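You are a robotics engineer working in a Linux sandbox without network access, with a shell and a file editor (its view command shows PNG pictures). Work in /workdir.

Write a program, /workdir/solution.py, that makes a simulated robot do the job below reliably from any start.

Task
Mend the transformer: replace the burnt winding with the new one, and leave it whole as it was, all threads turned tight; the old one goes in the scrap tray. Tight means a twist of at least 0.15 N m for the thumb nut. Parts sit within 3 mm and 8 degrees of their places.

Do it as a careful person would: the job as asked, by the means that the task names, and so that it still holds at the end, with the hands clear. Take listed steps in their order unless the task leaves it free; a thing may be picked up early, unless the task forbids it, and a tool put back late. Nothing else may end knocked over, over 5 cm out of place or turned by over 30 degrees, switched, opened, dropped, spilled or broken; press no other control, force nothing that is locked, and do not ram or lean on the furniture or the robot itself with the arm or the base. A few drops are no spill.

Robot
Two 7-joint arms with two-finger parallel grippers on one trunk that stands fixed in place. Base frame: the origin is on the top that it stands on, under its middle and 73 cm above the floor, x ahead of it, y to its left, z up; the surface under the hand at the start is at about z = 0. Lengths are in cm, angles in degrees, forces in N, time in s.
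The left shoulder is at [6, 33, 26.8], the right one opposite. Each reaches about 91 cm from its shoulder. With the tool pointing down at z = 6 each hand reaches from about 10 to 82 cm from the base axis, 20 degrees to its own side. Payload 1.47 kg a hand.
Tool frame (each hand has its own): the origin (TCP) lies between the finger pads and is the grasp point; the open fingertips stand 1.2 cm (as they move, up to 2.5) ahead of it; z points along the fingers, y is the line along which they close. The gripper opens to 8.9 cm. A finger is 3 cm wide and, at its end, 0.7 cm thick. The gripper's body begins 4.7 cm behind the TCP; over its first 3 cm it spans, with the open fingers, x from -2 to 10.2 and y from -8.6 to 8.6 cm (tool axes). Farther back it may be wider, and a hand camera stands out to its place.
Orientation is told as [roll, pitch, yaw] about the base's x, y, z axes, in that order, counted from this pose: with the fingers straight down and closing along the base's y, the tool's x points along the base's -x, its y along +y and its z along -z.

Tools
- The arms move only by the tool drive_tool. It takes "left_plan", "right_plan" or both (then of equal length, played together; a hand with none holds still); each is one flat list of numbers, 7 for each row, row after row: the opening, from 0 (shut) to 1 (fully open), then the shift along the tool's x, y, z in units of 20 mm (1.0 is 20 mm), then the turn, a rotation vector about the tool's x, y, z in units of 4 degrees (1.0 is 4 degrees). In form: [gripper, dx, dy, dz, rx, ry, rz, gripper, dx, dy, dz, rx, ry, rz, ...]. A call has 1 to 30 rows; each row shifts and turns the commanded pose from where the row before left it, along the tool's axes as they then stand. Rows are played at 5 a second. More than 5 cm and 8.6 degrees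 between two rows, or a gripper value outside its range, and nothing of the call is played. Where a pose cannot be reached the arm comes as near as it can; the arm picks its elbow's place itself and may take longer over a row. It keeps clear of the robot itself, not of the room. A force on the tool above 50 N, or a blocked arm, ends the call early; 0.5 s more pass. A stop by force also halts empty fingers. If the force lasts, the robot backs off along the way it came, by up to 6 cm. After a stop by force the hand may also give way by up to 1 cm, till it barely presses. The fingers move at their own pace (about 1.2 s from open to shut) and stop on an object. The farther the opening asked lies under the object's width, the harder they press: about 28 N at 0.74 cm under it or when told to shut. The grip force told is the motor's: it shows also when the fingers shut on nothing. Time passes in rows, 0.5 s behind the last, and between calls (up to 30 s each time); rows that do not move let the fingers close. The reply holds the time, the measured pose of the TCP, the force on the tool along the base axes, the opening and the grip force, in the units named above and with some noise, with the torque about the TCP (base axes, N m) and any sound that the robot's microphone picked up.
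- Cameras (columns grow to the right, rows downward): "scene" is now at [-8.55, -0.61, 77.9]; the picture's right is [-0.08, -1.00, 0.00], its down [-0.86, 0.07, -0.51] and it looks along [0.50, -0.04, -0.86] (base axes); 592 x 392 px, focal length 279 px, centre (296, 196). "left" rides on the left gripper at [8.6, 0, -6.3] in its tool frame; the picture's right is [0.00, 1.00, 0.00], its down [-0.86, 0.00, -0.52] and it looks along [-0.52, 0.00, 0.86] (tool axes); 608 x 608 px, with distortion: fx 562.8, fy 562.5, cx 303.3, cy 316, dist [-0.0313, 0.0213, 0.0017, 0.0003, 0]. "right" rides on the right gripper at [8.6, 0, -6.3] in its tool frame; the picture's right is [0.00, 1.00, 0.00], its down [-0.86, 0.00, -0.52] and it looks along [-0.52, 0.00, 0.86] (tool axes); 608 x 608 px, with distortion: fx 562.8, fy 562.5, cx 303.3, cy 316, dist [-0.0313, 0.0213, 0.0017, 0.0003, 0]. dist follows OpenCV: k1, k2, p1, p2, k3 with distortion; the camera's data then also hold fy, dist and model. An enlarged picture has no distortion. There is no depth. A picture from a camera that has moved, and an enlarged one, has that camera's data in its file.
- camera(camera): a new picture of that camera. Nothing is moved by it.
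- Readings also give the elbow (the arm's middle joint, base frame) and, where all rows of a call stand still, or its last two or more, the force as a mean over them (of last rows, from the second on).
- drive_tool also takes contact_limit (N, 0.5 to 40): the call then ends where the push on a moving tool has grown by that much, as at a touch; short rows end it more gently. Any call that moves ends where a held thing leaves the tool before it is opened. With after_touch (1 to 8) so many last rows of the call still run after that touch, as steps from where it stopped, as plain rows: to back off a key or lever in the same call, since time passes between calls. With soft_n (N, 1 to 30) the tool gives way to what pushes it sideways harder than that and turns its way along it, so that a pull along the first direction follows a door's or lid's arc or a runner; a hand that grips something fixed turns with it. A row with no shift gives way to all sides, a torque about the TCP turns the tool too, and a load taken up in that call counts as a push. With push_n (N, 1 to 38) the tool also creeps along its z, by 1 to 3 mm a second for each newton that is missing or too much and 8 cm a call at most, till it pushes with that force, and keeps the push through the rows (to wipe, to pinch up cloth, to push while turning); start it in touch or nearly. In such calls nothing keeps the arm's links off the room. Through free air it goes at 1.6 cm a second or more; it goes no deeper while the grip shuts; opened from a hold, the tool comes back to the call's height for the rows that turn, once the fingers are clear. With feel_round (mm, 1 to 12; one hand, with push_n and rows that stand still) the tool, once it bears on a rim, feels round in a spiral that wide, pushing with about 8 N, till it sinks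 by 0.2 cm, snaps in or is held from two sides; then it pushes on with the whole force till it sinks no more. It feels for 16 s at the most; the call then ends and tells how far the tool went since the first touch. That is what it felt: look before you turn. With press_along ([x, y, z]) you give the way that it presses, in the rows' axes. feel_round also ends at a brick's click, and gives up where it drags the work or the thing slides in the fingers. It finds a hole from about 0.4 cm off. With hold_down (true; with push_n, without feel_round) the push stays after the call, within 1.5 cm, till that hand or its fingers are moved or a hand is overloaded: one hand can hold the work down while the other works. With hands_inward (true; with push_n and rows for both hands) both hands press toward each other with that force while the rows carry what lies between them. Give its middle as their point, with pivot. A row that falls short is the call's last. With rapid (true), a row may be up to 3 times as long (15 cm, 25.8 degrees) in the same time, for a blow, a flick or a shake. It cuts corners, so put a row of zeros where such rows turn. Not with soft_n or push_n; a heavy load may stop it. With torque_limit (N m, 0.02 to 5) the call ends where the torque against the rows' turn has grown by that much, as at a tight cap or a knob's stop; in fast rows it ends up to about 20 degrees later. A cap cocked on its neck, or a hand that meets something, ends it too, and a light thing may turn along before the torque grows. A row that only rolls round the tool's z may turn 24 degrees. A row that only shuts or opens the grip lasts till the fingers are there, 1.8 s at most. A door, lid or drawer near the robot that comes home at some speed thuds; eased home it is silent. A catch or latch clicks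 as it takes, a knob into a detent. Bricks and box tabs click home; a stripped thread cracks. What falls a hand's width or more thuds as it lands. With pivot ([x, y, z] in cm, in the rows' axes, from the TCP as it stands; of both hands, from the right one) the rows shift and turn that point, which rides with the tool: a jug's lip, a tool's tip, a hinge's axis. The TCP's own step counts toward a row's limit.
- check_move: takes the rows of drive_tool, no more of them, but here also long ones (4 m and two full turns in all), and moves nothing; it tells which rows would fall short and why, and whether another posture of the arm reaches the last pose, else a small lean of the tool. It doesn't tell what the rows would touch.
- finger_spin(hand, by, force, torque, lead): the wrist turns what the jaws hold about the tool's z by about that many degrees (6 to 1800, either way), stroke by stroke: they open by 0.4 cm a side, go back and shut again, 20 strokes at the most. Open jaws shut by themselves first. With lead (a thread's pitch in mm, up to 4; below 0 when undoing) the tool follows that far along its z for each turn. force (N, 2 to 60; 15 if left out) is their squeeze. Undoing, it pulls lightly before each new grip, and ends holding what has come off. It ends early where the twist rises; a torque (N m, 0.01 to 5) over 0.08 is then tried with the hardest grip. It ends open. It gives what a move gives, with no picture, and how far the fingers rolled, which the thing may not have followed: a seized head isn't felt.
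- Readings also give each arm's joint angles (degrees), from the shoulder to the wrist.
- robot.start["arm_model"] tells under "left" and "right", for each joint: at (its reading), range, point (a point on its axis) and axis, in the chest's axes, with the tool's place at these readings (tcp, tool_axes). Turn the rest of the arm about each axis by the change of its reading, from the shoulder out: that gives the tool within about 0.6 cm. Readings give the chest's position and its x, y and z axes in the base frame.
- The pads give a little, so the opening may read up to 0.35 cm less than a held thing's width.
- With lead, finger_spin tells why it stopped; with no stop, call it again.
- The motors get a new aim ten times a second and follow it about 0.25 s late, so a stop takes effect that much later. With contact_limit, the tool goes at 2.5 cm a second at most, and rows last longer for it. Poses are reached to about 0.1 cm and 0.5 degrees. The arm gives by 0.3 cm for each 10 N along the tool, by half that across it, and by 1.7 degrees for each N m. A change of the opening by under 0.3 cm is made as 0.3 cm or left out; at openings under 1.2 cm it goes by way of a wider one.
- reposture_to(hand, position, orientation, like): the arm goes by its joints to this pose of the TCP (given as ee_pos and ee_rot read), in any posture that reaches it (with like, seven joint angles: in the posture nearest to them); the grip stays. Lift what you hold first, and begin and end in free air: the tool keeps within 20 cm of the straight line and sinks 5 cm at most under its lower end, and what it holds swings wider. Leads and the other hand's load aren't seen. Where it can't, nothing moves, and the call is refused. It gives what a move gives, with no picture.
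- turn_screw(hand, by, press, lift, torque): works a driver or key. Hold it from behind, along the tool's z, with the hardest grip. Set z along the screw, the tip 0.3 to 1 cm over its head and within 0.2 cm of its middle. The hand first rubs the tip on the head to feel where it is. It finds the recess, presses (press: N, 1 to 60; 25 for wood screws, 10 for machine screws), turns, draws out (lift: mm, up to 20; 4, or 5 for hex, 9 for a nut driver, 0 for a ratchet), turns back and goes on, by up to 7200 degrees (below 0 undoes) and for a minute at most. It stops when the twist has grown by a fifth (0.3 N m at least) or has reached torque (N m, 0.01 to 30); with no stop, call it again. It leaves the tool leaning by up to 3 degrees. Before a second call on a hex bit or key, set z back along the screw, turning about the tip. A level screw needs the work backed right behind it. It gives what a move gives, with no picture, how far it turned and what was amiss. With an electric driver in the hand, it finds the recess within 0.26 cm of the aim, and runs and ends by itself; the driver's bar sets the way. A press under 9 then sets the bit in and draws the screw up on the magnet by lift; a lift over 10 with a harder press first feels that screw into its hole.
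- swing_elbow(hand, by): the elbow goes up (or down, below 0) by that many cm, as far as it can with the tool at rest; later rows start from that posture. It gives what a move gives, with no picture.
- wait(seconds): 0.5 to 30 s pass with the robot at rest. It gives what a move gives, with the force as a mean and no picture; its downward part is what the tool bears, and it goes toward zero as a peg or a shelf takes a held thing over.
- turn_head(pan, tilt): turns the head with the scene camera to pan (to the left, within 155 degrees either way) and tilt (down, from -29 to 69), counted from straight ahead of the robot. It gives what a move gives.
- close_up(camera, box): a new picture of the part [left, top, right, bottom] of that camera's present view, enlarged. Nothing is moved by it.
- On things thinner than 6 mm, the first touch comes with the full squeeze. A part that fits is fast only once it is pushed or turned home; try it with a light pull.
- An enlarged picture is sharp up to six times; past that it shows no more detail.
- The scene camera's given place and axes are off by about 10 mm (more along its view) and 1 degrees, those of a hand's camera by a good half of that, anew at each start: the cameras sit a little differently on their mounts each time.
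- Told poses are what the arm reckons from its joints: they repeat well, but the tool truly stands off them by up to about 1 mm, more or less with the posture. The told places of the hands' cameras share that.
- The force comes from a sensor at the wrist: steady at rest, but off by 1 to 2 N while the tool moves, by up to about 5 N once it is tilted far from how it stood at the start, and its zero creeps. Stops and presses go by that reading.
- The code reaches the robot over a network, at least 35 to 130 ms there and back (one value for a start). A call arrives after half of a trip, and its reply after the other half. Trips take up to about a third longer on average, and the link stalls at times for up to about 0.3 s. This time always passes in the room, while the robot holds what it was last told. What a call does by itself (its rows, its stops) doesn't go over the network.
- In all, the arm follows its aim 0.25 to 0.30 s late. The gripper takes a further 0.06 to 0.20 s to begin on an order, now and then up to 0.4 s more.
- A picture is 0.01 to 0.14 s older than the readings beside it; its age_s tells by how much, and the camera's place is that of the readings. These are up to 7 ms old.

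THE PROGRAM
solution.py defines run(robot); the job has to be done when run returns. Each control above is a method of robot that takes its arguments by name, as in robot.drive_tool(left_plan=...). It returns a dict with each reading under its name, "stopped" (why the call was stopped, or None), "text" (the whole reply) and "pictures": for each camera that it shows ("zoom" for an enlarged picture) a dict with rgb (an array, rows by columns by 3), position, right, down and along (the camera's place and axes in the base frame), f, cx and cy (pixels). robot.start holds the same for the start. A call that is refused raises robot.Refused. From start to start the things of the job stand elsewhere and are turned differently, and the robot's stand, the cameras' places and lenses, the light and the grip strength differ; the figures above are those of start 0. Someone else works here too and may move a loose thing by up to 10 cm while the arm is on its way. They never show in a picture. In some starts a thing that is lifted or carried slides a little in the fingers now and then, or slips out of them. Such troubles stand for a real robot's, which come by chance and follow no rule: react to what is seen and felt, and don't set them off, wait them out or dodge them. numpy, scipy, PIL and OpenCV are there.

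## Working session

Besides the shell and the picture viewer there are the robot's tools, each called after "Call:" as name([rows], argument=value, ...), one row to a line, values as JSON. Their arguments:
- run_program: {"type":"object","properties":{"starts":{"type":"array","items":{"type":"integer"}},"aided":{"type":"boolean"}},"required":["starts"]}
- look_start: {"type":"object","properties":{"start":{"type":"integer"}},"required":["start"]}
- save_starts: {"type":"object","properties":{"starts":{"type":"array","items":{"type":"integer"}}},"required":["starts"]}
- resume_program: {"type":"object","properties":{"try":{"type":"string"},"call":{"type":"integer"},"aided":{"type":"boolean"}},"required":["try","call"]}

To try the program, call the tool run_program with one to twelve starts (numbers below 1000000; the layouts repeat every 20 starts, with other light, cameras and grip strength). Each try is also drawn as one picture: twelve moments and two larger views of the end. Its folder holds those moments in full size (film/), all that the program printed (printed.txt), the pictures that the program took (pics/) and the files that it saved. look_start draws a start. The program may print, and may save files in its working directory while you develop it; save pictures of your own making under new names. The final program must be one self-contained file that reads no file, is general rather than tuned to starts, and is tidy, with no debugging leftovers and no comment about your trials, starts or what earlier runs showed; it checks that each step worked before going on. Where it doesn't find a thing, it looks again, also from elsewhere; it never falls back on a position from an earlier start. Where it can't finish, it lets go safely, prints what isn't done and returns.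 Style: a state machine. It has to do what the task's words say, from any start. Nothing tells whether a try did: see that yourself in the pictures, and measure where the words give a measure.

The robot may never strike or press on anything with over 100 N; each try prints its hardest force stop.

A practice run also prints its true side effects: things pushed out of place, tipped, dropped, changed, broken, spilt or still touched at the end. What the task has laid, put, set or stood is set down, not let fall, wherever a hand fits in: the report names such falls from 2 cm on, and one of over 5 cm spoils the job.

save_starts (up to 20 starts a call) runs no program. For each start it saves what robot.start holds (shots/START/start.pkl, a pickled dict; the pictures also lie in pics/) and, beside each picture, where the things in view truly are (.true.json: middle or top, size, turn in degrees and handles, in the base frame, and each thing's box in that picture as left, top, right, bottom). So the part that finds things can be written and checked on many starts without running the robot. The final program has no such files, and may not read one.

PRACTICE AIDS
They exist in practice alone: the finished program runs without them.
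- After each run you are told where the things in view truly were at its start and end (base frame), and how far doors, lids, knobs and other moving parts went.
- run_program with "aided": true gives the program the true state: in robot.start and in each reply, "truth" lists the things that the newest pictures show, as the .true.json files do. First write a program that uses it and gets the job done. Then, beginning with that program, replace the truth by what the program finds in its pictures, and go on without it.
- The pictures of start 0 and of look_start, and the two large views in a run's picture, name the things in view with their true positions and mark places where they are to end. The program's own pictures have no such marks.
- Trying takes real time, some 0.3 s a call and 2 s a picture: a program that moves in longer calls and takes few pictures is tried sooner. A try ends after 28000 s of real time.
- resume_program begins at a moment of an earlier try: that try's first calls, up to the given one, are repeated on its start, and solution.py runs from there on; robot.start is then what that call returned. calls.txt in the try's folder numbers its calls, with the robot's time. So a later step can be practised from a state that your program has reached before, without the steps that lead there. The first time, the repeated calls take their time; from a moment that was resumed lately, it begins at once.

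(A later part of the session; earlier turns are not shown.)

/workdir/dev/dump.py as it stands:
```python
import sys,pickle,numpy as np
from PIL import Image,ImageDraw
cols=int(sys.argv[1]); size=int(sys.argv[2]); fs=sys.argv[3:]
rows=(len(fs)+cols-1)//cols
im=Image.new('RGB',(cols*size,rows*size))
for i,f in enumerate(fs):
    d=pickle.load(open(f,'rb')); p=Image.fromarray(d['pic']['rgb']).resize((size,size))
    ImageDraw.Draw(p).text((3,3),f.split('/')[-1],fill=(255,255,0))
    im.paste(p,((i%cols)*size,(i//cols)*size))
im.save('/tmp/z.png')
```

```bash
cd /workdir && grep -v check_move runs/025_start18/log.txt | grep -A12 -m1 '^213 ' | sed -E 's/ J=\[[^]]*\]//' | cut -c1-300; python3 dev/dump.py 4 340 $(ls runs/025_start5/v*drop_collar* | head -2) $(ls runs/025_start23/v*drop_clamp* | head -2) $(ls runs/025_start3/v*drop_second* | head -2) $(ls runs/025_start7/v*drop_collar* | head -2) $(ls runs/025_start23/v*drop_new* | head -2) $(ls runs/025_start18/v*drop_first* | head -2)
```

```text
213 D {right: 1} t=505.9 p=[25.59,12.46,11.19] r=[0.3,0.3,-88.6] F=[-0.2,-0.2,0.9] M=[0.0,-0.04,0.0] w=2.0 g=27.6 
214 D {right: 5, contact_limit: 12} t=507.4 p=[25.59,12.35,11.67] r=[0.0,-0.1,-88.7] F=[-0.4,-2.9,-0.1] M=[-0.09,-0.02,-0.01] w=2.0 g=27.9 stopped in row 4 (right hand): the force on the tool changed by as much as was asked; the commanded pose now lies on the row's line, as far along as the tool got
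!! setback the hand met something
== recover clamp bar call=214 real=737
215 D {right: 3} t=509.8 p=[25.61,12.51,14.69] r=[-0.1,-0.2,-88.6] F=[-0.4,-0.1,-20.0] M=[0.01,-0.07,0.0] w=2.0 g=27.8 
== set_down clamp bar call=215 real=739
   # best 0.2s [13.00,13.00,2.65] [-88.79,-0.03] wrist -10 room 2.90
@@ drop ('clamp bar', False)
217 D {right: 11} t=513.3 p=[13.24,13.82,9.21] r=[0.2,0.9,-89.4] F=[-0.3,0.0,1.5] M=[0.02,-0.06,-0.01] w=3.04 g=0.2 stops so far: 1, the hardest at 50 N | stopped in row 11 (right hand): the force on the tool passed its limit at 50 N (the readings are from after the stop); the commanded pose is now 
218 D {right: 2} t=514.5 p=[13.24,13.72,9.22] r=[0.2,0.8,-89.4] F=[-0.4,0.7,2.1] M=[-0.01,0.01,-0.01] w=3.04 g=0.5 stops so far: 1, the hardest at 50 N
219 D {right: 1} t=516.1 p=[13.04,13.79,9.23] r=[0.0,0.8,-89.2] F=[-3.7,0.8,3.1] M=[0.0,0.01,-0.02] w=1.96 g=27.9 stops so far: 1, the hardest at 50 N
!! setback the hand met something
== recover clamp bar call=219 real=746
```

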